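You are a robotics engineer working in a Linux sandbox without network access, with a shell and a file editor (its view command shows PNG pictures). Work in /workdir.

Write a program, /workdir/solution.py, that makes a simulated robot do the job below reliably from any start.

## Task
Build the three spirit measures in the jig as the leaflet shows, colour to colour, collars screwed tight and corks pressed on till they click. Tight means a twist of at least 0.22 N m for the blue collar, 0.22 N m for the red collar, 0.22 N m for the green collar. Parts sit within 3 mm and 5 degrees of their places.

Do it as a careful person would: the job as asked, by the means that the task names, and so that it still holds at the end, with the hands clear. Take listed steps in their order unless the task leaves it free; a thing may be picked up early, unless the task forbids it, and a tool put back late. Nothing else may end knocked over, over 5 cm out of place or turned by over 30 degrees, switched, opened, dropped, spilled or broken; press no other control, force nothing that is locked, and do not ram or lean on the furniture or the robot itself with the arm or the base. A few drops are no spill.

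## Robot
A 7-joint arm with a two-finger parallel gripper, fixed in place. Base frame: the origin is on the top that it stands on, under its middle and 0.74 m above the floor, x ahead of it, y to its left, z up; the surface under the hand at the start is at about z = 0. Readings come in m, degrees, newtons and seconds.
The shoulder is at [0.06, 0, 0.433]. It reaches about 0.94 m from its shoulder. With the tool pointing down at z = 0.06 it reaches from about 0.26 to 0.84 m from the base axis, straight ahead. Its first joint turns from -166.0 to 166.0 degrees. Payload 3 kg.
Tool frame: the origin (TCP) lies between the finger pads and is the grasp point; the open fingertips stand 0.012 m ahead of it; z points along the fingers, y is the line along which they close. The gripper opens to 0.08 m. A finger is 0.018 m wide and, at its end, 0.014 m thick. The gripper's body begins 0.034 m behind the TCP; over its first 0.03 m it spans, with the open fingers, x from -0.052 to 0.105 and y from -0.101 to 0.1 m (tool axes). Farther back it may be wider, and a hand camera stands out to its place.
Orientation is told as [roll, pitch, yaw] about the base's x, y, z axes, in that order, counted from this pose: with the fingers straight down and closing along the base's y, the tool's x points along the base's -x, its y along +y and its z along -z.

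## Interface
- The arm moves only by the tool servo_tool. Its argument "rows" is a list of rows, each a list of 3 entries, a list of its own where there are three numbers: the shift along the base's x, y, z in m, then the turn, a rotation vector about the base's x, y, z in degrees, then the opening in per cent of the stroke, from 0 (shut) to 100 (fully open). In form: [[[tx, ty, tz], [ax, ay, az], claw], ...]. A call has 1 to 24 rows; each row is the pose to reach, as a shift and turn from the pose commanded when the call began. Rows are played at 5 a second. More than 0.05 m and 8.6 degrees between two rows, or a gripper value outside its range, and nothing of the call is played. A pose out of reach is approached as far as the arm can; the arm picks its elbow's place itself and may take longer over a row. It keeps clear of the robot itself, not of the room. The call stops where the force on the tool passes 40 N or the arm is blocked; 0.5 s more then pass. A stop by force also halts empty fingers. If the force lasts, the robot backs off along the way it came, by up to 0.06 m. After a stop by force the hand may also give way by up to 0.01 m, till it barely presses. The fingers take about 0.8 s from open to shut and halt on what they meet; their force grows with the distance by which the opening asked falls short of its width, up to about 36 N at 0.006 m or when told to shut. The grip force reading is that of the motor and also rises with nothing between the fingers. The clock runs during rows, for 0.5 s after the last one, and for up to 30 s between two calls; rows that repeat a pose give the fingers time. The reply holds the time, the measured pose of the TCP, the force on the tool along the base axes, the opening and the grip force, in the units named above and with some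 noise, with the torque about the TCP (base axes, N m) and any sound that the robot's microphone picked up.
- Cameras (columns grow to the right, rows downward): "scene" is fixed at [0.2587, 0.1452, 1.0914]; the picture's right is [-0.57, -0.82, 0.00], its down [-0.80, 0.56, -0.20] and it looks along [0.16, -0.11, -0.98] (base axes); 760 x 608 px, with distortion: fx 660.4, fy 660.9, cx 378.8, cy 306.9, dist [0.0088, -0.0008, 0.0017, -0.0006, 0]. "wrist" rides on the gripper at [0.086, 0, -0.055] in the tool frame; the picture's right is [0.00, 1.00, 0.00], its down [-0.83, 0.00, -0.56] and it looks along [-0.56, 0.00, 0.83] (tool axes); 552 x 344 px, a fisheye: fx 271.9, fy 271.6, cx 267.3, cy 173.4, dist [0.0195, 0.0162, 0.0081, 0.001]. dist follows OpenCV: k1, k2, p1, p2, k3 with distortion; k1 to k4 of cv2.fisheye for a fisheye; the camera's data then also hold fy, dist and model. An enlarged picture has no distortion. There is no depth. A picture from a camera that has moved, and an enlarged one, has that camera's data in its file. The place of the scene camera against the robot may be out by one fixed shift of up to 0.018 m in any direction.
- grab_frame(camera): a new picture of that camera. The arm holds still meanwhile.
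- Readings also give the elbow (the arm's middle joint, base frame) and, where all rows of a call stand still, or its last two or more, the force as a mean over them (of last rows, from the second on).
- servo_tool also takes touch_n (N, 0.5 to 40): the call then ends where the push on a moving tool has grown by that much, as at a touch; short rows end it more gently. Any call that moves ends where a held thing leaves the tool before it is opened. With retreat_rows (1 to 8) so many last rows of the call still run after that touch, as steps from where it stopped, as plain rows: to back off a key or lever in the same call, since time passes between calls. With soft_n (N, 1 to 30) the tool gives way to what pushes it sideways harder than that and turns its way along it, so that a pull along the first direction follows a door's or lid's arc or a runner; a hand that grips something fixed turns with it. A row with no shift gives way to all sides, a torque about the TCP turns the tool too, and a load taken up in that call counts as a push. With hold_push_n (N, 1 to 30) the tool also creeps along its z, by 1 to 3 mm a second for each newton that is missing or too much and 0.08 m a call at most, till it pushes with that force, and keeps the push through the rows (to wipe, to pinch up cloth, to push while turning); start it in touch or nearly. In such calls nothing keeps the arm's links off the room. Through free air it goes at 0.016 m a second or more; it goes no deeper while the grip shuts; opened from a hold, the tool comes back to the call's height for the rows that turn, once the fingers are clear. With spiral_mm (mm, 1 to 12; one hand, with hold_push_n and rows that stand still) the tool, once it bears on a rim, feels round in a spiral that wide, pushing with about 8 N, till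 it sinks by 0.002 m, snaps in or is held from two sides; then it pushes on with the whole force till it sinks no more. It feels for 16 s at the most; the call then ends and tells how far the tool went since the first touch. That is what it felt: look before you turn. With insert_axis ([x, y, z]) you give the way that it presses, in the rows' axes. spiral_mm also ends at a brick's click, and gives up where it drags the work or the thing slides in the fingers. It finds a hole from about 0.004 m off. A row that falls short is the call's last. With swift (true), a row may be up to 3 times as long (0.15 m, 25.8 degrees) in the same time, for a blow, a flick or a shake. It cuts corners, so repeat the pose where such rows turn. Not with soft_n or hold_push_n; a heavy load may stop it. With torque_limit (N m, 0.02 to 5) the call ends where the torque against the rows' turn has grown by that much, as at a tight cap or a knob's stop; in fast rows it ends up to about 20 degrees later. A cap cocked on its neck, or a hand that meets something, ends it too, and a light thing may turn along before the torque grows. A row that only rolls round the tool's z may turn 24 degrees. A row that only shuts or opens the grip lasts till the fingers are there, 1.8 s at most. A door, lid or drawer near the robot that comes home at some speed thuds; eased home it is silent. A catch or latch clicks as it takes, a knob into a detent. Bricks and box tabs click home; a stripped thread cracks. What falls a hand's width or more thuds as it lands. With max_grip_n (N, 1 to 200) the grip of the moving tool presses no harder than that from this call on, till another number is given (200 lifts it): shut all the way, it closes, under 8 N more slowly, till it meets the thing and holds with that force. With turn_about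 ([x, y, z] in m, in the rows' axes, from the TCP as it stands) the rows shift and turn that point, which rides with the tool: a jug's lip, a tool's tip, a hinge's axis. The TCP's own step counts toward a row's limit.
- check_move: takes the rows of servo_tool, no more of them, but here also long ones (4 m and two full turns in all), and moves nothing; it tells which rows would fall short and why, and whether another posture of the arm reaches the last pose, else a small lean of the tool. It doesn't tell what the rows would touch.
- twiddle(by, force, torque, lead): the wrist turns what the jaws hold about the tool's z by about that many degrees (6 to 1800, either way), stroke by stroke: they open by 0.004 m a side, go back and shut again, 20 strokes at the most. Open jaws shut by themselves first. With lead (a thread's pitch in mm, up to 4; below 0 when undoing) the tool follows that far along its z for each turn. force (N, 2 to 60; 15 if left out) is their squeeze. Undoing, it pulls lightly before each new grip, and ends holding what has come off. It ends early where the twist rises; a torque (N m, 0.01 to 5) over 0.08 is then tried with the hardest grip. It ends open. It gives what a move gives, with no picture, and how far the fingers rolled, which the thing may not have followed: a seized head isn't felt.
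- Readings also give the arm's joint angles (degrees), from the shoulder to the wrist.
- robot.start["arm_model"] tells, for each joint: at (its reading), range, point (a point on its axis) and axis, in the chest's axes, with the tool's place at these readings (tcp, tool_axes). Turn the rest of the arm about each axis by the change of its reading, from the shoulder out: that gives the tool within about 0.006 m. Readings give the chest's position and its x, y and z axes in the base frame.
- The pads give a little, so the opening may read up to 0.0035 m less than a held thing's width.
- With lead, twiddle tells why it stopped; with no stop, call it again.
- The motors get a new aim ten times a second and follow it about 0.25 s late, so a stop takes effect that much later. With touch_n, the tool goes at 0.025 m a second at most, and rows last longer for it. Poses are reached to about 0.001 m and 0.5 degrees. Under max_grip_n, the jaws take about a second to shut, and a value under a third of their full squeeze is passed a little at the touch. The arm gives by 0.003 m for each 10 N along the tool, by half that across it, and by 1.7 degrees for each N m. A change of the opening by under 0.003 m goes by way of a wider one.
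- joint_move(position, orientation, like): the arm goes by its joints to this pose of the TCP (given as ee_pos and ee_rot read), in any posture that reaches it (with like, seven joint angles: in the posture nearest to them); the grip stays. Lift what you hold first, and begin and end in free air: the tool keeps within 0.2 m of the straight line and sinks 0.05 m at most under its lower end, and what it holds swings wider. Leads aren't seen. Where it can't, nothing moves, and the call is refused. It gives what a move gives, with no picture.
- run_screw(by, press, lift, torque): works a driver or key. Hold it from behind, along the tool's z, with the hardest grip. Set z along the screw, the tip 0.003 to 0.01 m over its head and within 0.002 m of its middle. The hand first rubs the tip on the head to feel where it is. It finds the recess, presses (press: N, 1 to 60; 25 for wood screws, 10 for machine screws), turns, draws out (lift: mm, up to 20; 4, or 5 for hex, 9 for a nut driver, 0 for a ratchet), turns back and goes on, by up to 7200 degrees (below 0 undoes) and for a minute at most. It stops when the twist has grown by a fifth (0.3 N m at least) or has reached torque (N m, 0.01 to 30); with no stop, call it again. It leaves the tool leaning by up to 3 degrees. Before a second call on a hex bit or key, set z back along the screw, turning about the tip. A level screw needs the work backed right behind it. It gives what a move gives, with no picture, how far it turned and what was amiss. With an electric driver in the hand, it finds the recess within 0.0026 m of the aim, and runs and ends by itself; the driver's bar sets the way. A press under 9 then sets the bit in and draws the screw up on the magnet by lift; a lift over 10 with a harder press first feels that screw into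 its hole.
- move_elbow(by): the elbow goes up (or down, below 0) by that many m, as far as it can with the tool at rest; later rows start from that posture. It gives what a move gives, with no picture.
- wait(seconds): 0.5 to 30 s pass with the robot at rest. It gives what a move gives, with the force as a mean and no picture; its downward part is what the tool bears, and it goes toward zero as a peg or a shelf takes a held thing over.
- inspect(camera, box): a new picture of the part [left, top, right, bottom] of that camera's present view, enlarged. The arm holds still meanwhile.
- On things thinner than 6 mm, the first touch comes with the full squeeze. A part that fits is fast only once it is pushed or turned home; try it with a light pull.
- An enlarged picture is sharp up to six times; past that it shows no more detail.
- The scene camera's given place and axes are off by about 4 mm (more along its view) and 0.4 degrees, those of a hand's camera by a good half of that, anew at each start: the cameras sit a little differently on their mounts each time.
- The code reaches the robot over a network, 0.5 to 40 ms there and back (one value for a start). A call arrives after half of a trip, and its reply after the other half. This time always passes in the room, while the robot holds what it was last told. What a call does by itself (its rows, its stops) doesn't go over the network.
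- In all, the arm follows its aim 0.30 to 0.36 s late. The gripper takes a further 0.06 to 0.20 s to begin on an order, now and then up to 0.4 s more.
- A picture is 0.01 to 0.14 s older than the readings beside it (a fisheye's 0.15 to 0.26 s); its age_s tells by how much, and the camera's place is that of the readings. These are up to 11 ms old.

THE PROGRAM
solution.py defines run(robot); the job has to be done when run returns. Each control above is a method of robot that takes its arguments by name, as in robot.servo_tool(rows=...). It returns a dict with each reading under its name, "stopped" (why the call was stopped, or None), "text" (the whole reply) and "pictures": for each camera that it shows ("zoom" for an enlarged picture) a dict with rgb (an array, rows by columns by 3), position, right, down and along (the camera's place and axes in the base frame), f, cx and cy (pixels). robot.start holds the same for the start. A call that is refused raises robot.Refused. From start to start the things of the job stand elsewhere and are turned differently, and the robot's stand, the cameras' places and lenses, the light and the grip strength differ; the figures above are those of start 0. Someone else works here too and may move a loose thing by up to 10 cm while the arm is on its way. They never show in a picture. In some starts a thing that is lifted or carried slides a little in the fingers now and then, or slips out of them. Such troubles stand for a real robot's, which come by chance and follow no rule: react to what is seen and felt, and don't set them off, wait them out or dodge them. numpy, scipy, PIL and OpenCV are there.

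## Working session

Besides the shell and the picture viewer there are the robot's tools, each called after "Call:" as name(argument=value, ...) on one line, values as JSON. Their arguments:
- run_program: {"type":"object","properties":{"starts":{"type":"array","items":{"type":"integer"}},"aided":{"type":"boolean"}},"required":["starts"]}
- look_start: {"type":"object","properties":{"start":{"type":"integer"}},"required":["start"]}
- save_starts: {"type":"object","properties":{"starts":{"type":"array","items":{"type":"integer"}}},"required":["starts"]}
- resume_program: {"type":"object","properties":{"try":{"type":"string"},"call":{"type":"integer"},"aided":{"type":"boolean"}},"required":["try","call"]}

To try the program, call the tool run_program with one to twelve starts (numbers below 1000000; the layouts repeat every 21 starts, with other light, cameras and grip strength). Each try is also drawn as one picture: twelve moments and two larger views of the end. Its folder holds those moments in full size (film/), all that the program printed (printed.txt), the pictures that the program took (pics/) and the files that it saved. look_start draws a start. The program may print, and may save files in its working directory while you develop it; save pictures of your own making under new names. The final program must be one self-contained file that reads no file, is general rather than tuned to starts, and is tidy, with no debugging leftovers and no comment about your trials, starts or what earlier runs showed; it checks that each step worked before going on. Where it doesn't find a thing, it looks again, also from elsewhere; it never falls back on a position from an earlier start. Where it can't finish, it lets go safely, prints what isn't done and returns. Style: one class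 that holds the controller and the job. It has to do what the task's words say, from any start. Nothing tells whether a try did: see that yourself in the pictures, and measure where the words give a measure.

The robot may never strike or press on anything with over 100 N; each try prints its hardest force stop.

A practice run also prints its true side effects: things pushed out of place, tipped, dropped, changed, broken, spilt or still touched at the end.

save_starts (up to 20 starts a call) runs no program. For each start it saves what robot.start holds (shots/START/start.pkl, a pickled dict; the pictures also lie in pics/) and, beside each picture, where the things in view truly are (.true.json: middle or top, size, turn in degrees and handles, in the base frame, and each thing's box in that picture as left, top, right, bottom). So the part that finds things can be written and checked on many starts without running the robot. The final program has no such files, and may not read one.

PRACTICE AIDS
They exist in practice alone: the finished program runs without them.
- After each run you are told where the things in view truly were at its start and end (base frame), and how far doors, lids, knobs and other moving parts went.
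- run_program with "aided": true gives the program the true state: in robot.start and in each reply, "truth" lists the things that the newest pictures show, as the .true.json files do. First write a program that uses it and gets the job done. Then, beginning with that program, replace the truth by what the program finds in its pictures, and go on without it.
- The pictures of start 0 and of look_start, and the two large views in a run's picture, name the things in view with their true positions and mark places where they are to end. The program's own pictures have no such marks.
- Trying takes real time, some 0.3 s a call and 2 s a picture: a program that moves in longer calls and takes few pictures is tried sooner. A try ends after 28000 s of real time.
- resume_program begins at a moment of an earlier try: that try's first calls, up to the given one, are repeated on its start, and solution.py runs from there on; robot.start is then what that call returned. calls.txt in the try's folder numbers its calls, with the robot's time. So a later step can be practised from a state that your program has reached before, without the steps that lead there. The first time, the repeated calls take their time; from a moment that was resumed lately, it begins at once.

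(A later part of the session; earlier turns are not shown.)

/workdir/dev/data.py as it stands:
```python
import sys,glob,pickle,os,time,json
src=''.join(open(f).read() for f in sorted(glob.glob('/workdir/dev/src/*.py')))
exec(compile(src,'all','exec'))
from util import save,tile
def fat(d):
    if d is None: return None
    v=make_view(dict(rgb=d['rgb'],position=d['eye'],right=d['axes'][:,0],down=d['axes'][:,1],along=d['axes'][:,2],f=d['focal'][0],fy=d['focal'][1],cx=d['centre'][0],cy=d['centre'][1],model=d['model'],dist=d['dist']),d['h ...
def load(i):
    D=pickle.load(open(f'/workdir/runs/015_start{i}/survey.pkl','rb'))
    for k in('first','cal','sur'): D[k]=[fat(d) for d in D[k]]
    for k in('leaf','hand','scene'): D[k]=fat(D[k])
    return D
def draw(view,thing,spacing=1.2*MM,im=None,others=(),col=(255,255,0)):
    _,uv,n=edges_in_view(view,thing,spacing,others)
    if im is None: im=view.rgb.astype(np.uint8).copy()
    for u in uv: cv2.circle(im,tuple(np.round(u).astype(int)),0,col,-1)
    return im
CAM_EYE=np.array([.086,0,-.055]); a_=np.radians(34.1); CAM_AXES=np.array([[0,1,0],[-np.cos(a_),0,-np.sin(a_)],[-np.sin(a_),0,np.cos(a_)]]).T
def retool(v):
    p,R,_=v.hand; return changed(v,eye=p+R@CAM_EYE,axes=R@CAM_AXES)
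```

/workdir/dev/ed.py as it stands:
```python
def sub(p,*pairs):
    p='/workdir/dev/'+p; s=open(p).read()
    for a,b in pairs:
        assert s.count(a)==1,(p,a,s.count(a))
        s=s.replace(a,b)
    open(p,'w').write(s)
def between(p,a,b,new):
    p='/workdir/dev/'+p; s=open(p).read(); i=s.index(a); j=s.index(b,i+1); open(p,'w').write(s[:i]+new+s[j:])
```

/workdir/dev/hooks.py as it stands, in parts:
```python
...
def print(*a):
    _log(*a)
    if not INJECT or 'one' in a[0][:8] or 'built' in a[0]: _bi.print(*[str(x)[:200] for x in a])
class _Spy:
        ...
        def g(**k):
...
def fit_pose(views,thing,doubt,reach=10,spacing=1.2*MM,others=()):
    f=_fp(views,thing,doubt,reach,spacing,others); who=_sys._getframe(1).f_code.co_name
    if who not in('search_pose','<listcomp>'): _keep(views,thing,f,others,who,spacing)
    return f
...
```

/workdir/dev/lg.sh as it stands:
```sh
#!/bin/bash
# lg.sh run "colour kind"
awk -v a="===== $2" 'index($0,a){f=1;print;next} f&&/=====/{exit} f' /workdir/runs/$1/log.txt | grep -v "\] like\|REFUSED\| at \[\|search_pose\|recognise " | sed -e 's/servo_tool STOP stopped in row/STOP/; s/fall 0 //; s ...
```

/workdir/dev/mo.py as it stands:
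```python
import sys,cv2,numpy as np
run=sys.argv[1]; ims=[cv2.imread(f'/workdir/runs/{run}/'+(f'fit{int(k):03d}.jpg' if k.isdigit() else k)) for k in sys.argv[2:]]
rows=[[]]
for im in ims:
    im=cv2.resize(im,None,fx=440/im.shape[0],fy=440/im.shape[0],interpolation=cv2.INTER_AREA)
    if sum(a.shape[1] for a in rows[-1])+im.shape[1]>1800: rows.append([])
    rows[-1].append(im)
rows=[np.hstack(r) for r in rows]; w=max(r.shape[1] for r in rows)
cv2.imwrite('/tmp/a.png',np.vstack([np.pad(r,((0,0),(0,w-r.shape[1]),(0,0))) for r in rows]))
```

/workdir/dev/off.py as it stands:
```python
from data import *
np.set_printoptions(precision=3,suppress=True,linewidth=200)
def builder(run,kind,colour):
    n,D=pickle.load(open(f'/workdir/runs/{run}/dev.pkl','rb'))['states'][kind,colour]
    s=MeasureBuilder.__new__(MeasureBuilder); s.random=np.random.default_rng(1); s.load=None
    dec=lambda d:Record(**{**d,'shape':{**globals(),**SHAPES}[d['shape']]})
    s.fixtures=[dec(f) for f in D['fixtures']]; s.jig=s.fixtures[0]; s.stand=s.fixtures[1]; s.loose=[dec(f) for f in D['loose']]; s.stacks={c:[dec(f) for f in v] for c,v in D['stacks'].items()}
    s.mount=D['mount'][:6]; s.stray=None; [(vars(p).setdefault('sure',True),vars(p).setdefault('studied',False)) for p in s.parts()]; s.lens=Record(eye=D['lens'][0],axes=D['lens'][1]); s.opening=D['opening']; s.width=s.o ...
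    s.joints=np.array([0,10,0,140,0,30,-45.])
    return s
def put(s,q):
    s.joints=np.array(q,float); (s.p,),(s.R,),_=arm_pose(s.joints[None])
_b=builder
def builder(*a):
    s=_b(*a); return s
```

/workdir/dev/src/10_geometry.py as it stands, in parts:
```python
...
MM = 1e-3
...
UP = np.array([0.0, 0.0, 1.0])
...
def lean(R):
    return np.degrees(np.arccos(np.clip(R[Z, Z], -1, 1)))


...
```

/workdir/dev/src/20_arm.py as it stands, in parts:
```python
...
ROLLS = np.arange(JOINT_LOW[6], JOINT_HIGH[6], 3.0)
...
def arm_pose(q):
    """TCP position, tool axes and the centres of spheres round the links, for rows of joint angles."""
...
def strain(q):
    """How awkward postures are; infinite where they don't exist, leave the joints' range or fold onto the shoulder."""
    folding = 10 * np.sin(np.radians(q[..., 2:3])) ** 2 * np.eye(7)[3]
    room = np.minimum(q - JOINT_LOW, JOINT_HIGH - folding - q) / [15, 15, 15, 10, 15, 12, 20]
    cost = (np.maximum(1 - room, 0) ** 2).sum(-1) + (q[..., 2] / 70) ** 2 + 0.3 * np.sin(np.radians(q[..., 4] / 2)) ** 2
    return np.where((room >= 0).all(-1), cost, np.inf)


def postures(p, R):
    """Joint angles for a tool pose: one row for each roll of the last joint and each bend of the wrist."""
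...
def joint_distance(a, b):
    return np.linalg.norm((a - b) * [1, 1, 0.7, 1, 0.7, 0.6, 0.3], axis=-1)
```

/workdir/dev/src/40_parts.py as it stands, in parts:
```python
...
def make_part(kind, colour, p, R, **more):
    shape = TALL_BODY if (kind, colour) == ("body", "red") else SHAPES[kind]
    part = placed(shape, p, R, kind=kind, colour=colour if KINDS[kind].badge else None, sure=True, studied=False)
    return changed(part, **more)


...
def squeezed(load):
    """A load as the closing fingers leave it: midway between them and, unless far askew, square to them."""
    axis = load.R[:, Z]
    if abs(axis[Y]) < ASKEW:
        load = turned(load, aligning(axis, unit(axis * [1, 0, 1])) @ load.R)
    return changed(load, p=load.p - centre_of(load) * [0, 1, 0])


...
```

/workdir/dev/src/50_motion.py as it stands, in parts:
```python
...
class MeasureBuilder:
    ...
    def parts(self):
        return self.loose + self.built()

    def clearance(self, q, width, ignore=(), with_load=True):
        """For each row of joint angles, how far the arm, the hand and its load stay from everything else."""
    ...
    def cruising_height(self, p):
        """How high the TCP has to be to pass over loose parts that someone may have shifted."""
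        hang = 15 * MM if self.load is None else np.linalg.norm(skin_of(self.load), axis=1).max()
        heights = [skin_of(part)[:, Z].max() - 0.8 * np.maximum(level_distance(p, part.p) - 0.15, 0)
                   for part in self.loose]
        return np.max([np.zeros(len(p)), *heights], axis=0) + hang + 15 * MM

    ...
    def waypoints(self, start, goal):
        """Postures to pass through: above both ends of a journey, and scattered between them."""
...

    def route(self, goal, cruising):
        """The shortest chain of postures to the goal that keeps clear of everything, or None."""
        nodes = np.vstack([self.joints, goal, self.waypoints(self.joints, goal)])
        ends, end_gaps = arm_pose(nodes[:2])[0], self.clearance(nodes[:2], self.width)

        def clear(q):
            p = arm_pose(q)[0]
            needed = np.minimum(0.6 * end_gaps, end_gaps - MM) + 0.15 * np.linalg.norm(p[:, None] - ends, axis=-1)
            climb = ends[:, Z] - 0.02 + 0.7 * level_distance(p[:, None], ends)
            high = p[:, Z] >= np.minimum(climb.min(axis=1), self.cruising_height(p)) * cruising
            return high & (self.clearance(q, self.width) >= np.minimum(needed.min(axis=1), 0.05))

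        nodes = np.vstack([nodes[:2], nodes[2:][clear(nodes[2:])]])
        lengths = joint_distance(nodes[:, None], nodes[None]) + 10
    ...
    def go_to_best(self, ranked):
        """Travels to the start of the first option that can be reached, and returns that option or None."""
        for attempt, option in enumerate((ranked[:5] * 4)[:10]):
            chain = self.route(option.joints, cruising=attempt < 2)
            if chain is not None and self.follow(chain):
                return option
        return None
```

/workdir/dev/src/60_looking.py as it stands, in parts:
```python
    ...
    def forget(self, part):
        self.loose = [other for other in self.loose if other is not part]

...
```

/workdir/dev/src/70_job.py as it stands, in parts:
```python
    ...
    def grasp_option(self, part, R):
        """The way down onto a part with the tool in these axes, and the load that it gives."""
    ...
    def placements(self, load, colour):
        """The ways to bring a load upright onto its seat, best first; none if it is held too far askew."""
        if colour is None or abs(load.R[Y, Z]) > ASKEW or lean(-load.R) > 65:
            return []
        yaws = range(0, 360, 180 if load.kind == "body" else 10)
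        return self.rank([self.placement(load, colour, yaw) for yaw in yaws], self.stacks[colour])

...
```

```bash
cd /workdir/dev; cat > t17.py <<'E'
from off import *
s=builder('025_start6','body','red:8')
print([(p.kind,p.colour,p.p) for p in s.loose if p.studied])
part=[p for p in s.loose if p.studied and p.kind=='body' and p.colour=='red'][0]
put(s,[80,23,4,124,-3,33,-149])
s.forget(part)
o=s.grasp_option(part,s.R); s.load=squeezed(o.load); s.width=0.007
print(s.p,o.path[0][0])
ways=s.placements(s.load,'red')
for w in ways:
    print(w.cost,w.gap,w.joints.round())
    q=np.stack([postures(p,R) for p,R in w.path]); c=strain(q).max(0)+np.nan_to_num(joint_distance(q[0],s.joints))/150
    for half in (slice(0,len(ROLLS)),slice(len(ROLLS),None)):
        i=c[half].argmin(); print('   ',c[half][i],q[0][half][i].round())
    for cr in (True,False):
        t=time.time(); r=[s.route(w.joints,cr) for _ in range(4)]; print(cr,[None if x is None else len(x) for x in r],time.time()-t)
E
python t17.py; grep -n "^\[29[2-9] " ../runs/025_start6/log.txt | cut -c1-250
```

```text
[('plunger', None, array([0.126, 0.276, 0.011])), ('body', 'red', array([0.119, 0.562, 0.001]))]
[0.118 0.563 0.208] [0.119 0.561 0.21 ]
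2.040040953716244 0.02479522903010825 [  85.   17.  -49.  147. -148.  -25. -182.]
    2.0140163734172694 [  85.   17.  -49.  147. -148.  -25. -182.]
    inf [ 123.  146.  -85.  151.  -52.  226. -203.]
True [None, None, None, 4] 29.928868055343628
False [3, None, 4, None] 25.882330894470215
2.089063939355504 0.024803253579617046 [  85.   17.  -49.  147. -148.  -25.   -2.]
    2.063056195698569 [  85.   17.  -49.  147. -148.  -25.   -2.]
    inf [  nan   nan   nan  167.   nan   nan -203.]
True [None, 4, None, None] 26.784242630004883
False [None, 3, None, 4] 23.938841104507446
92:[292 877]     way fetch 58 cost 2.5 gap 124 tilt 0 fall 0 [  80   23    4  124   -3   33 -149]
93:[298 887]     no way deliver 2
94:[299 918]     way set_down 216 cost 0.0 gap 122 tilt 0 fall 0 [  80   24    5  125   -4   32 -152]
```

```bash
cd /workdir/dev; cat > t18.py <<'E'
from off import *
s=builder('025_start6','body','red:8')
part=[p for p in s.loose if p.studied and p.kind=='body' and p.colour=='red'][0]
put(s,[80,23,4,124,-3,33,-149])
s.forget(part)
o=s.grasp_option(part,s.R); s.load=squeezed(o.load); s.width=0.007
w=s.placements(s.load,'red')[0]
W=s.waypoints(s.joints,w.joints)
print(s.clearance(np.array([s.joints,w.joints]),s.width))
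p,R,_=arm_pose(W); g=s.clearance(W,s.width); 
for i in range(len(W)): print(W[i].round(),p[i],round(lean(-R[i])),round(g[i]*1e3),s.cruising_height(p[i:i+1]))
for a,b in((s.joints,w.joints),(W[3],W[7]),(W[7],w.joints)):
    q=np.linspace(a,b,12); p,R,_=arm_pose(q); print(np.c_[p,[lean(-r) for r in R],s.clearance(q,s.width)])
E
python t18.py
```

```text
[0.083 0.031]
[  80.   18.    4.  124.   -2.   38. -149.] [0.118 0.563 0.248] 0 120 [0.239]
[  80.   13.    5.  123.   -2.   44. -150.] [0.118 0.563 0.298] 0 116 [0.239]
[  80.    7.    5.  121.   -1.   51. -150.] [0.118 0.563 0.358] 1 111 [0.239]
[  80.    2.    5.  115.   -0.   61. -151.] [0.118 0.563 0.437] 1 109 [0.239]
[  92.   10.  -54.  146. -159.  -29. -171.] [0.265 0.2   0.231] 2 59 [0.228]
[  80.   -3.  -49.  149. -160.  -29. -176.] [0.268 0.203 0.268] 12 41 [0.227]
[  58.  -16.  -29.  153. -160.  -29. -177.] [0.268 0.205 0.318] 22 40 [0.228]
[  48.  -32.  -20.  156. -160.  -29. -174.] [0.27  0.21  0.387] 33 68 [0.229]
[ 89.   5.  10. 104.   2.  75. -99.] [-0.029  0.565  0.486] 5 82 [0.235]
[  74.   40.   19.  109.   -7.   35. -156.] [0.012 0.623 0.152] 8 24 [0.197]
[  37.   22.    6.  156. -123.   -8. -175.] [0.159 0.24  0.126] 9 -4 [0.311]
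[  78.   -1.    1.  170.  -66.    9. -176.] [0.065 0.295 0.177] 11 -1 [0.311]
[  62.   18.  -11.  138.   15.   35. -143.] [0.344 0.356 0.17 ] 11 21 [0.194]
[  76.   13.   -9.  109.   16.   54. -158.] [0.267 0.594 0.392] 12 139 [0.188]
[  81.  -38.   11.  155.    3.   73. -151.] [0.053 0.297 0.404] 12 42 [0.311]
[  65.   -3.  -52.  131.   -6.   39. -163.] [0.599 0.124 0.391] 13 0 [0.192]
[ 110.   -2.    5.  122.   12.   69. -129.] [-0.179  0.437  0.413] 14 5 [0.231]
[  79.    3.  -11.  118.  -12.   69. -169.] [0.286 0.471 0.401] 15 133 [0.212]
[  47.    7.    1.  152.  -42.   22. -176.] [0.334 0.311 0.197] 15 29 [0.203]
[  69.    7.  -29.  165.  -55.   15. -136.] [0.296 0.207 0.156] 15 4 [0.209]
[  72.   15.   44.  142.  -58.   26. -146.] [-0.172  0.421  0.217] 16 17 [0.241]
[  41.   -9.   36.  148.  -16.   28. -141.] [0.188 0.458 0.327] 17 97 [0.282]
[  75.   32.   18.  107.  -37.   49. -171.] [0.074 0.627 0.219] 17 95 [0.196]
[  78.   -9.   -4.  117.   -0.   90. -122.] [0.185 0.426 0.496] 17 132 [0.3]
[  75.  -13.   -1.   96.   18.   97. -173.] [0.126 0.466 0.691] 18 136 [0.308]
[  74.  -10.  -25.  164. -148.  -12. -203.] [0.16  0.242 0.237] 18 42 [0.311]
[  59.    2.   -8.  113.   -6.   48. -184.] [0.458 0.475 0.489] 18 159 [0.188]
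[  88.   10.  -20.  126.    1.   64. -121.] [0.238 0.447 0.298] 19 95 [0.255]
[ 119.  -10.   12.  120.    9.   52. -177.] [-0.327  0.413  0.534] 19 -57 [0.162]
[  65.  -10.   26.  105.   14.  101. -125.] [-0.004  0.448  0.579] 19 84 [0.311]
[  90.   -9.   18.  136.  -20.   58. -151.] [-0.034  0.452  0.377] 20 31 [0.311]
[  93.   17.    0.  129.  -37.   31. -164.] [0.047 0.56  0.238] 20 86 [0.25]
[  59.  -29.    4.  124.   13.   68. -165.] [0.235 0.422 0.63 ] 20 140 [0.266]
[[ 0.118  0.563  0.208  0.112  0.083]
 [ 0.168  0.559  0.208  9.04   0.078]
 [ 0.209  0.552  0.21  16.379  0.074]
 [ 0.239  0.54   0.212 21.935  0.086]
 [ 0.261  0.522  0.211 25.567  0.089]
 [ 0.275  0.498  0.208 27.195  0.09 ]
 [ 0.283  0.467  0.202 26.819  0.08 ]
 [ 0.285  0.427  0.196 24.525  0.051]
 [ 0.283  0.38   0.19  20.472  0.037]
 [ 0.279  0.325  0.186 14.871  0.019]
 [ 0.272  0.265  0.187  7.962 -0.002]
 [ 0.265  0.2    0.193  0.014  0.031]]
[[ 0.118  0.563  0.437  1.203  0.109]
 [ 0.197  0.56   0.455 15.391  0.117]
 [ 0.26   0.552  0.479 28.499  0.124]
 [ 0.306  0.538  0.501 39.774  0.131]
 [ 0.335  0.521  0.518 48.792  0.138]
 [ 0.349  0.499  0.525 55.141  0.145]
 [ 0.351  0.472  0.52  58.502  0.151]
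 [ 0.344  0.437  0.505 58.74   0.153]
 [ 0.331  0.394  0.48  55.96   0.143]
 [ 0.312  0.341  0.449 50.483  0.134]
 [ 0.292  0.28   0.417 42.762  0.103]
 [ 0.27   0.21   0.387 33.282  0.068]]
[[ 0.27   0.21   0.387 33.282  0.068]
 [ 0.268  0.217  0.37  30.77   0.073]
 [ 0.266  0.222  0.352 28.198  0.064]
 [ 0.263  0.226  0.333 25.547  0.044]
 [ 0.261  0.228  0.314 22.802  0.029]
 [ 0.259  0.228  0.295 19.946  0.009]
 [ 0.257  0.227  0.276 16.969  0.007]
 [ 0.256  0.225  0.257 13.861  0.018]
 [ 0.257  0.22   0.239 10.614  0.029]
 [ 0.258  0.215  0.222  7.223  0.032]
 [ 0.261  0.208  0.207  3.687  0.042]
 [ 0.265  0.2    0.193  0.014  0.031]]
```

```bash
cd /workdir/dev; python - <<'E'
from ed import *
sub('src/50_motion.py',
('''    def route(self, goal, cruising):
        """The shortest chain of postures to the goal that keeps clear of everything, or None."""
''','''    def route(self, goal, roomy):
        """The shortest chain of postures to the goal that keeps clear of everything, or None.

        A roomy route keeps twice the distance and passes high over the loose parts.
        """
'''),
('''        ends, end_gaps = arm_pose(nodes[:2])[0], self.clearance(nodes[:2], self.width)
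''','''        ends, end_gaps = arm_pose(nodes[:2])[0], self.clearance(nodes[:2], self.width)
        margin = 0.05 if roomy else 0.025
'''),
('''+ 0.15 * np.linalg.norm(p[:, None] - ends, axis=-1)
''','''+ 3 * margin * np.linalg.norm(p[:, None] - ends, axis=-1)
'''),
('self.cruising_height(p)) * cruising','self.cruising_height(p)) * roomy'),
('needed.min(axis=1), 0.05))','needed.min(axis=1), margin))'),
('cruising=attempt < 2','roomy=attempt < 2'))
E
python t17.py
```

```text
[('plunger', None, array([0.126, 0.276, 0.011])), ('body', 'red', array([0.119, 0.562, 0.001]))]
[0.118 0.563 0.208] [0.119 0.561 0.21 ]
2.040040953716244 0.02479522903010825 [  85.   17.  -49.  147. -148.  -25. -182.]
    2.0140163734172694 [  85.   17.  -49.  147. -148.  -25. -182.]
    inf [ 123.  146.  -85.  151.  -52.  226. -203.]
True [None, None, None, 4] 25.09684705734253
False [3, 4, 4, 4] 17.158671140670776
2.089063939355504 0.024803253579617046 [  85.   17.  -49.  147. -148.  -25.   -2.]
    2.063056195698569 [  85.   17.  -49.  147. -148.  -25.   -2.]
    inf [  nan   nan   nan  167.   nan   nan -203.]
True [None, 4, None, None] 44.67073893547058
False [3, 4, 4, 4] 22.4724543094635
```

```bash
cd /workdir/dev; ./lg.sh 025_start8 "red tube" 200 | cut -c1-200 | head -70; cat ../runs/02[0-5]*/log.txt | grep "fit[0-9]* \(study\|search_measure\|glance_at\|sight_part\)" | awk '{k=$4"_"$5; s=$NF; a[k]=a[k]" "s} END{for(k in a) print k, a[k]}' | sort | python3 -c "
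import sys,numpy as np
for l in sys.stdin:
    w=l.split(); v=np.array(w[1:],float); print(w[0],len(v),np.sort(v) if w[0][:2] in('st','se') else np.percentile(v,[0,5,10,25,50,90]).round(2))"
```

```text
[455 1050] ===== red tube call 455
[455 1050] -- attempt 1 call 455
[457 1056] way fetch 27 cost 3.7 gap 20 tilt 0 [38 21 0 158 4 1 -110]
[460 1059] fit045 sight_part tube p [353.7 221.8 0. ] d [0.1 0.4 0. ] rot [0. 0. 0.] sup 0.72
[466 1072] way deliver 36 cost 3.2 gap 29 tilt 0 fall 18 [55 -8 1 163 1 26 -95]
[468 1073] fit046 measure_load tube p [-0.2 0. 47.9] d [0.1 0. -0.4] rot [0.1 0. -0. ] sup 0.64
[468 1073] fit047 measure_body body p [264.7 300. 8. ] d [-0.2 0. 0. ] rot [0.1 -0. -0. ] sup 0.90
[469 1075] DROP tube [264, 299, 181] lean 0
[471 1078] red tube: the tube is not in the fingers
[474 1080] -- attempt 2 call 474
[485 1094] fit048 search_measure tube p [261. 299.5 74.4] d [-3.7 -0.5 -12.6] rot [0.5 5.2 -0. ] sup 0.50
[485 1094] truth plunger [0.265, 0.3, 0.095] yaw -176.0 tilt 0
[485 1094] truth sight tube [0.264, 0.299, 0.097] yaw 90.0 tilt 0
[485 1094] truth red valve body [0.265, 0.3, 0.09] yaw 90.0 tilt 0
[485 1094] truth seal ring [0.265, 0.3, 0.071] yaw 9.0 tilt 0
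[495 1118] candidates 3 ['tube'] 26 ['tube [220, 370, 26] lean 90 0.32', 'tube [217, 421, 26] lean 90 0.31', 'tube [344, 309, 18] lean 90 0.30', 'tube [284, 310, 26] lean 90 0.30'] lowest [0.2, 0.19, 
[507 1172] fit049 study tube p [199.2 377.2 20. ] d [1.1 6.9 -6. ] rot [-0. 9.5 0.7] sup 0.34
[519 1218] fit050 study tube p [201.5 424.5 24.6] d [7. 3.9 -1.4] rot [2.5 20. -0.1] sup 0.31
[532 1262] fit051 study tube p [317.1 313.7 17.1] d [-5.1 4.7 -0.9] rot [90. -10.9 3.4] sup 0.22
[542 1300] fit052 study tube p [271.3 310. 33.1] d [-12.8 22.3 7.1] rot [119.8 127.8 1.7] sup 0.33
[567 1363] candidates 8 ['tube'] 35 ['tube [174, 199, 18] lean 90 0.45', 'tube [480, -53, 22] lean 0 0.42', 'tube [287, -188, 22] lean 0 0.40', 'tube [161, 95, 18] lean 90 0.39'] lowest [0.21, 0.21, 0
[581 1422] fit053 study tube p [152.8 198.3 19.1] d [0.5 -0.2 1.1] rot [0. 3.3 0.3] sup 0.29
[581 1422] no way look_at 0
[591 1460] fit054 study tube p [142.8 91.6 42.8] d [3.6 -3. 24.8] rot [-0.4 54.9 31.2] sup 0.25
[591 1460] red tube: the tube was not found again
[594 1479] servo_tool SHORT ['out of reach, approached as far as the arm can: row 3 (row 3: joint 5, 6 at its end (1 is at the shoulder); short by 0.019 m and 0.0 degrees)'] [45.8, 18.7, 15.9, 150.8, 
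[594 1479] -- attempt 3 call 594
[606 1494] fit055 search_measure tube p [260.8 297.6 75.5] d [-3.8 -2.4 -11.5] rot [-1.8 4. 0.1] sup 0.47
[606 1494] truth plunger [0.265, 0.3, 0.095] yaw -176.0 tilt 0
[606 1494] truth sight tube [0.264, 0.299, 0.097] yaw 90.0 tilt 0
[606 1494] truth red valve body [0.265, 0.3, 0.09] yaw 90.0 tilt 0
[606 1494] truth seal ring [0.265, 0.3, 0.071] yaw 9.0 tilt 0
[615 1519] candidates 3 ['tube'] 25 ['tube [342, 301, 18] lean 90 0.41', 'tube [288, 297, 26] lean 90 0.36', 'tube [277, 258, 40] lean 90 0.35', 'tube [283, 298, 40] lean 90 0.34'] lowest [0.22, 0.22,
[626 1567] fit056 study tube p [319.7 300.7 17.4] d [-0.5 -0. -0.6] rot [-0. 3.4 0. ] sup 0.18
[631 1605] no way look_at 0
[635 1614] fit057 study tube p [317.3 287.9 25.4] d [29.7 13.3 -0.6] rot [36.3 0.2 81.4] sup 0.29
[648 1659] fit058 study tube p [277.5 235.7 39.7] d [0.1 -0.2 -0.3] rot [-0.3 0. -0.2] sup 0.27
[661 1711] fit059 study tube p [274.8 297.9 54.4] d [-7.7 21.5 14.4] rot [-56.1 -0.8 -69.4] sup 0.47
[661 1711] -- attempt 4 call 661
[665 1748] way fetch 13 cost 33.1 gap 5 tilt 28 [54 25 -8 140 36 42 -167]
[667 1753] STOP 3: touch None [0.3065, 0.2983, 0.054] [0.5, 0.4, -0.4] 0.053
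[667 1753] red tube: a move was stopped: stopped in row 3: the force on the tool changed by as much as was asked; the commanded pose now lies on the row's line, as far along as the tool got
[670 1756] -- attempt 5 call 670
[681 1770] fit060 search_measure tube p [262.2 299.5 75.1] d [-2.5 -0.5 -11.9] rot [0.4 2.1 -0. ] sup 0.58
[681 1770] truth plunger [0.264, 0.299, 0.095] yaw -176.0 tilt 0
[681 1770] truth sight tube [0.264, 0.299, 0.097] yaw 91.0 tilt 0
[681 1770] truth red valve body [0.265, 0.3, 0.09] yaw 90.0 tilt 0
[681 1770] truth seal ring [0.265, 0.3, 0.071] yaw 9.0 tilt 0
[681 1770] -- attempt 6 call 681
[685 1803] way fetch 31 cost 12.5 gap 12 tilt 60 [50 18 -11 133 35 86 16]
[692 1817] way deliver 1 cost 1.0 gap 13 tilt 57 [53 17 -14 133 35 84 16]
[694 1818] fit061 measure_load tube p [-41.8 0.1 24.5] d [-1.5 0.1 -1.2] rot [-0.2 -2. -0.1] sup 0.62
[694 1818] fit062 measure_body body p [264.5 300.3 8. ] d [-0.2 0.2 0. ] rot [-0. 0. 0.2] sup 0.58
[699 1829] STOP 4: touch None [0.2637, 0.3004, 0.1228] [-0.2, 0.1, 0.8] 0.035
[699 1829] let go tube [264, 300, 96] lean 0 force [-0.2, 0.1, 0.8] w 0.035
[704 1834] fit063 glance_at tube p [263.8 300.3 74.2] d [-0.7 0.1 -0.8] rot [0. -0. -0.] sup 0.79
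[704 1834] RESULT red tube drop 1.21 ok attempts 6 784s
glance_at_body 21 [0.66 0.8  0.81 0.83 0.84 0.89]
glance_at_collar 35 [0.26 0.5  0.52 0.62 0.65 0.71]
glance_at_cork 17 [0.86 0.86 0.87 0.88 0.91 0.94]
glance_at_plunger 20 [0.83 0.85 0.85 0.87 0.88 0.92]
glance_at_seal 20 [0.55 0.57 0.63 0.86 0.89 0.95]
glance_at_spacer 6 [0.81 0.82 0.84 0.87 0.9  0.93]
glance_at_tube 20 [0.55 0.63 0.66 0.68 0.7  0.74]
search_measure_collar 5 [0.25 0.65 0.76 0.82 0.84]
search_measure_cork 2 [0.16 0.94]
search_measure_seal 1 [0.78]
search_measure_tube 3 [0.47 0.5  0.58]
sight_part_body 49 [0.69 0.71 0.73 0.77 0.8  0.85]
sight_part_collar 26 [0.61 0.63 0.64 0.69 0.72 0.78]
sight_part_cork 23 [0.71 0.72 0.74 0.88 0.9  0.93]
sight_part_plunger 32 [0.74 0.77 0.78 0.82 0.86 0.91]
sight_part_seal 36 [0.51 0.59 0.61 0.63 0.9  0.97]
sight_part_spacer 9 [0.03 0.25 0.48 0.76 0.89 0.97]
sight_part_tube 28 [0.4  0.43 0.46 0.53 0.68 0.73]
study_body 13 [0.21 0.29 0.71 0.73 0.75 0.76 0.84 0.84 0.84 0.85 0.86 0.86 0.87]
study_collar 11 [0.2  0.24 0.27 0.43 0.61 0.61 0.62 0.66 0.7  0.71 0.79]
study_cork 8 [0.77 0.79 0.81 0.81 0.86 0.88 0.89 0.93]
study_plunger 6 [0.4  0.7  0.73 0.79 0.79 0.89]
study_seal 5 [0.7  0.71 0.75 0.86 0.88]
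study_spacer 2 [0.6  0.67]
study_tube 19 [0.18 0.2  0.22 0.22 0.25 0.27 0.29 0.29 0.29 0.31 0.33 0.34 0.47 0.55
 0.56 0.62 0.64 0.68 0.7 ]
```

```bash
cd /workdir/dev; python mo.py 025_start8 48 55 60 63; grep -h "glance_at collar.*sup 0.[2-5]\|sight_part spacer\|sight_part tube.*sup 0.[34]" ../runs/02[0-5]*/log.txt | cut -c1-140; grep -l "glance_at collar.*sup 0.[2-4]" ../runs/02[0-5]*/log.txt;  grep -l "sight_part spacer.*sup 0.[0-4]" ../runs/02[0-5]*/log.txt
```

```text
[249 496]     fit039 sight_part tube p [469.4 304.7   0. ] d [0.1 0.3 0. ] rot [0. 0. 0.] sup 0.40
[271 530]     fit043 sight_part tube p [469.3 110.1   0. ] d [-0.2 -0.1  0. ] rot [0. 0. 0.] sup 0.45
[288 562]     fit047 sight_part tube p [ 330.3 -227.8    0. ] d [ 0.  -0.2  0. ] rot [0. 0. 0.] sup 0.42
[310 711]     fit043 sight_part tube p [ 337.8 -308.4    0. ] d [0.1 0.1 0. ] rot [0. 0. 0.] sup 0.47
[329 743]     fit047 sight_part tube p [ 232.8 -212.8    0. ] d [ 0.  -0.2  0. ] rot [0. 0. 0.] sup 0.49
[359 792]     fit051 sight_part spacer p [ 381.1 -154.4    0. ] d [-0.2  0.1  0. ] rot [0. 0. 0.] sup 0.76
[284 521]     fit043 sight_part tube p [353.5 222.5   0. ] d [-0.   0.3  0. ] rot [0. 0. 0.] sup 0.47
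[327 593]     fit051 sight_part spacer p [ 284.4 -188.8    0. ] d [-0.1  0.   0. ] rot [0. 0. 0.] sup 0.59
[473 981]     fit058 sight_part spacer p [385.1 335.6   0. ] d [-0.2 -0.3  0. ] rot [0. 0. 0.] sup 0.95
[522 1063]     fit065 glance_at collar p [264.8 395.5 122. ] d [ 0.  -0.1  3. ] rot [ 0.4 -0.2  0. ] sup 0.59
[605 1340]     fit070 glance_at collar p [265.4 299.  137.1] d [ 0.2 -0.6  3.1] rot [-0.1 -1.7  0. ] sup 0.58
[667 1542]     fit075 glance_at collar p [265.6 205.9 121.5] d [-0.2  0.4  2.5] rot [0.7 1.3 0. ] sup 0.51
[450 1022]     fit054 sight_part spacer p [ 310.8 -229.9    0. ] d [-0.   0.1  0. ] rot [0. 0. 0.] sup 0.97
[605 1533]     fit071 glance_at collar p [333.2 -42.5 121.3] d [0.3 0.1 2.3] rot [ 0.5  1.8 -0. ] sup 0.50
[341 737]     fit050 sight_part spacer p [ 412.5 -117.2    0. ] d [0.1 0.2 0. ] rot [0. 0. 0.] sup 0.97
[445 1057]     fit062 glance_at collar p [364.  -11.3 136.5] d [-0.1 -0.4  2.5] rot [ 0.2 -2.1  0. ] sup 0.54
[370 838]     fit049 sight_part spacer p [ 381.  -154.5    0. ] d [ 0. -0.  0.] rot [0. 0. 0.] sup 0.99
[505 1291]     fit066 glance_at collar p [ 261.6 -113.   120.2] d [-0.2  0.3  1.2] rot [ 0.8 -0.7 -0. ] sup 0.26
[413 993]     fit040 sight_part spacer p [410.  235.3   0. ] d [-0.1  0.   0. ] rot [0. 0. 0.] sup 0.03
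[582 1458]     fit055 sight_part spacer p [251.2 -42.1   0. ] d [-0.  -0.1  0. ] rot [0. 0. 0.] sup 0.88
[690 1761]     fit064 glance_at collar p [190.9 184.  121.7] d [-0.3 -0.   2.7] rot [-1.4 -0.3 -0. ] sup 0.49
[1014 2837]     fit067 glance_at collar p [265.2 104.4 121.6] d [-0.4 -0.4  2.6] rot [-1.4 -0.8  0. ] sup 0.55
[766 1974]     fit069 sight_part spacer p [ 284.8 -188.9    0. ] d [0.1 0.1 0. ] rot [0. 0. 0.] sup 0.89
../runs/022_start7/log.txt
../runs/025_start4/log.txt
../runs/025_start4/log.txt
```

View /tmp/a.png

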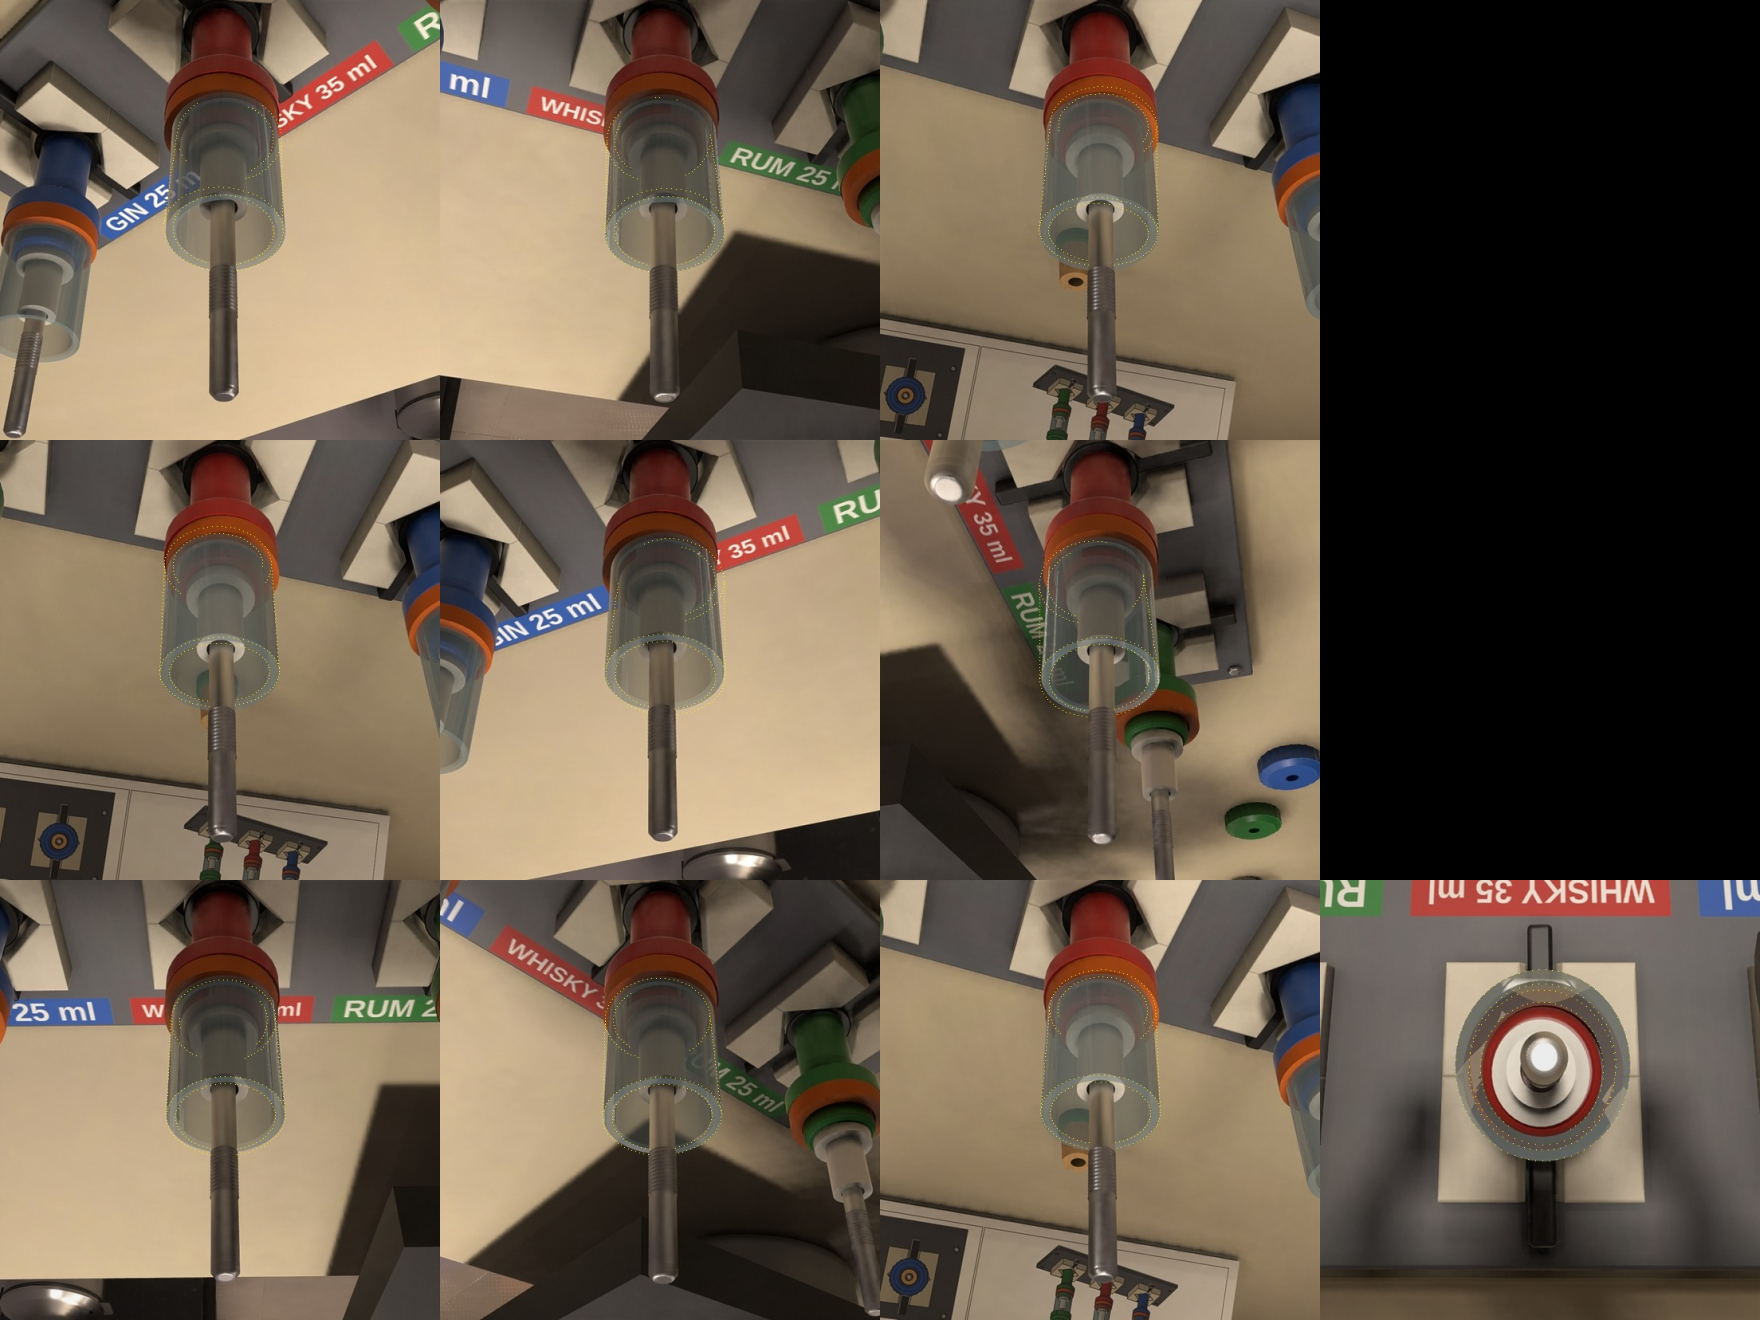

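```bash
cd /workdir/dev; cat > t19.py <<'E'
from off import *
for run in sorted(glob.glob('/workdir/runs/02[0-5]*/dev.pkl')):
    D=pickle.load(open(run,'rb'))
    for F in D['fits']:
        if F['who']!='search_measure': continue
        mk=lambda d:make_part(d['kind'],d['colour'],d['p'],d['R'])
        views=[fat(v) for v in F['views']]; seat=mk(F['init']); seat.p=seat.p-0.012*UP; others=[mk(o) for o in F['others']]
        f=fit_pose(views,seat,[0.7*MM,0.7*MM,3*MM,4,4,0],16,others=others)
        g=fit_pose(views,seat,[0.7*MM,0.7*MM,3*MM,4,4,0],8,others=others)
        print(run[14:25],F['k'],seat.kind,len(views),'search %.2f'%F['fit']['support'],(F['fit']['p']-seat.p)*1e3,round(lean(F['fit']['R'])),'| seat %.2f'%f.support,(f.p-seat.p)*1e3,round(lean(f.R)),'| %.2f'%g.support,(g.p-seat.p)*1e3,round(lean(g.R)))
    del D
E
python t19.py; grep -n "__getitem__\|rgb" hooks.py | head; sed -n 1,5p ../runs/025_start8/calls.txt
```

```text
37:        _,uv,_n=edges_in_view(remounted(v,m),f,max(spacing,1.5*MM),others); im=v.rgb.astype(np.uint8).copy()
52:_slim=lambda v:{k:x for k,x in vars(v).items() if k not in('rgb','smooth','grain')}
88:    for cam in('wrist',): cv2.imwrite(f'setback{_S.n}_{cam}.jpg',s.robot.grab_frame(camera=cam)['pictures'][cam]['rgb'][:,:,::-1])
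1 0.1 s grab_frame
2 2.4 s servo_tool
3 2.4 s grab_frame
4 8.6 s joint_move
5 9.8 s waitTraceback (most recent call last):
  File "/workdir/dev/t19.py", line 7, in <module>
    views=[fat(v) for v in F['views']]; seat=mk(F['init']); seat.p=seat.p-0.012*UP; others=[mk(o) for o in F['others']]
           ~~~^^^
  File "/workdir/dev/data.py", line 7, in fat
    v=make_view(dict(rgb=d['rgb'],position=d['eye'],right=d['axes'][:,0],down=d['axes'][:,1],along=d['axes'][:,2],f=d['focal'][0],fy=d['focal'][1],cx=d['centre'][0],cy=d['centre'][1],model=d['model'],dist=d['dist']),d['hand']); return v
                         ~^^^^^^^
KeyError: 'rgb'
```

```bash
cd /workdir/dev; ls ../runs/025_start8/pics | sed -n '1,8p;200,204p'; grep -ln "pics" t*.py; grep -n "pics" t1[0-6].py | head -3
```

```text
000_scene.json
000_scene.png
000_wrist.json
000_wrist.png
001_wrist.json
001_wrist.png
003_scene.json
003_scene.png
376_zoom.png
398_zoom.json
398_zoom.png
403_zoom.json
403_zoom.png
```

```bash
cd /workdir/dev; cat >> off.py <<'E'
from PIL import Image
def refat(run,v):
    rgb=np.array(Image.open(f'/workdir/runs/{run}/pics/{v["call"]:03d}_zoom.png').convert('RGB')); return fat({**v,'rgb':rgb})
mk=lambda d:make_part(d['kind'],d['colour'],d['p'],d['R'])
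def fits(pattern,who):
    for path in sorted(glob.glob(f'/workdir/runs/{pattern}/dev.pkl')):
        run=path.split('/')[-2]
        for F in pickle.load(open(path,'rb'))['fits']:
            if F['who']==who:
                try: yield run,F,[refat(run,v) for v in F['views']],[mk(o) for o in F['others']]
                except (FileNotFoundError,KeyError) as e: pass
E
cat > t19.py <<'E'
from off import *
for run,F,views,others in fits('02[0-5]*','search_measure'):
        seat=mk(F['init']); seat.p=seat.p-0.012*UP
        f=fit_pose(views,seat,[0.7*MM,0.7*MM,3*MM,4,4,0],16,others=others)
        g=fit_pose(views,seat,[0.7*MM,0.7*MM,3*MM,4,4,0],8,others=others)
        print(run,F['k'],seat.kind,len(views),'search %.2f'%F['fit']['support'],((F['fit']['p']-seat.p)*1e3).round(1),round(lean(F['fit']['R'])),'| seat %.2f'%f.support,((f.p-seat.p)*1e3).round(1),round(lean(f.R)),'| %.2f'%g.support,((g.p-seat.p)*1e3).round(1),round(lean(g.R)))
E
python t19.py
```

```text
(no output)
```

```bash
cd /workdir/dev; python - <<'E'
from off import *
D=pickle.load(open('/workdir/runs/025_start8/dev.pkl','rb'))
for F in D['fits']:
    if F['who']=='search_measure': print([v['call'] for v in F['views']],F['init'].keys(), F['others'][0].keys())
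E
ls ../runs/025_start8/pics | grep "^4[6-9].*png"; sed -n 476,486p ../runs/025_start8/calls.txt
```

```text
[295, 298, 303] dict_keys(['p', 'R', 'kind', 'colour', 'sure', 'studied']) dict_keys(['p', 'R', 'kind', 'colour', 'sure', 'studied', 'score'])
[477, 480, 485] dict_keys(['p', 'R', 'kind', 'colour', 'sure', 'studied']) dict_keys(['p', 'R', 'kind', 'colour', 'sure', 'studied', 'score'])
[598, 603, 606] dict_keys(['p', 'R', 'kind', 'colour', 'sure', 'studied']) dict_keys(['p', 'R', 'kind', 'colour', 'sure', 'studied', 'score'])
[673, 676, 681] dict_keys(['p', 'R', 'kind', 'colour', 'sure', 'studied']) dict_keys(['p', 'R', 'kind', 'colour', 'sure', 'studied', 'score'])
[966, 969, 973] dict_keys(['p', 'R', 'kind', 'colour', 'sure', 'studied']) dict_keys(['p', 'R', 'kind', 'colour', 'sure', 'studied', 'score'])
[1022, 1026, 1029] dict_keys(['p', 'R', 'kind', 'colour', 'sure', 'studied']) dict_keys(['p', 'R', 'kind', 'colour', 'sure', 'studied', 'mount', 'support'])
469_zoom.png
477_zoom.png
489_zoom.png
498_zoom.png
476 1083.8 s wait
477 1083.8 s inspect
478 1085.9 s joint_move
479 1087.1 s wait
480 1087.1 s inspect
481 1088.7 s joint_move
482 1090.9 s joint_move
483 1093.1 s joint_move
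484 1094.3 s wait
485 1094.3 s inspect
486 1104.0 s joint_move
```

```bash
cd /workdir/runs; for r in 01[6-9]_* 02[0-5]_*; do [ -f $r/log.txt ] || continue; echo -n "$r: "; awk '/DROP/{d=1} /not in the fingers/{ if(!d) printf "%s ", $6 "(" $1 ")"; d=0}' $r/log.txt; echo " | steps $(grep -c '=====' $r/log.txt)"; done; grep -h "measure_load" 02[0-5]*/log.txt | grep fit | python3 -c "
import sys,re,numpy as np
for l in sys.stdin:
    m=re.search(r'measure_load (\w+) .* d \[(.*?)\] rot \[(.*?)\] sup (.*)',l); d=np.array(m[2].split(),float); r=np.array(m[3].split(),float)
    if np.linalg.norm(d)>2.5 or np.linalg.norm(r)>4: print(m[1],d,r,m[4])"
```

```text
017_start0:  | steps 0
018_start0:  | steps 3
019_start0:  | steps 17
020_start1:  | steps 3
020_start2:  | steps 12
020_start3:  | steps 3
020_start4:  | steps 9
020_start5:  | steps 2
020_start6:  | steps 6
020_start7:  | steps 18
020_start8:  | steps 19
020_start9:  | steps 3
021_start7:  | steps 0
022_start1: plunger([302)  | steps 19
022_start3: tube([313)  | steps 19
022_start5: cork([515)  | steps 18
022_start7:  | steps 19
023_start5:  | steps 0
024_start5:  | steps 0
025_start4: body([83) body([118) body([180) spacer([588) cork([1058)  | steps 18
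025_start5:  | steps 2
025_start6: body([135) body([333)  | steps 13
025_start8:  | steps 19
tube [-2.3  0.3  1.2] [-0.4 -0.  -0. ] 0.61
tube [-1.9 -0.1  2.4] [-0.2 -0.4 -0. ] 0.57
seal [-2.3  0.   2.7] [-0.   0.6 -0. ] 0.94
body [3.2 0.  0.9] [-0.   2.3  1.2] 0.43
body [-13.4   0.2   5.9] [  30.9   -2.5 -168.2] 0.42
body [ 4.4 -0.9  9. ] [   2.5    1.6 -167.1] 0.53
body [ 2.4 -0.3  0.8] [-1.2  2.6 -2.7] 0.48
body [ 0.2 -0.4  6.8] [  11.5    6.4 -177.7] 0.50
```

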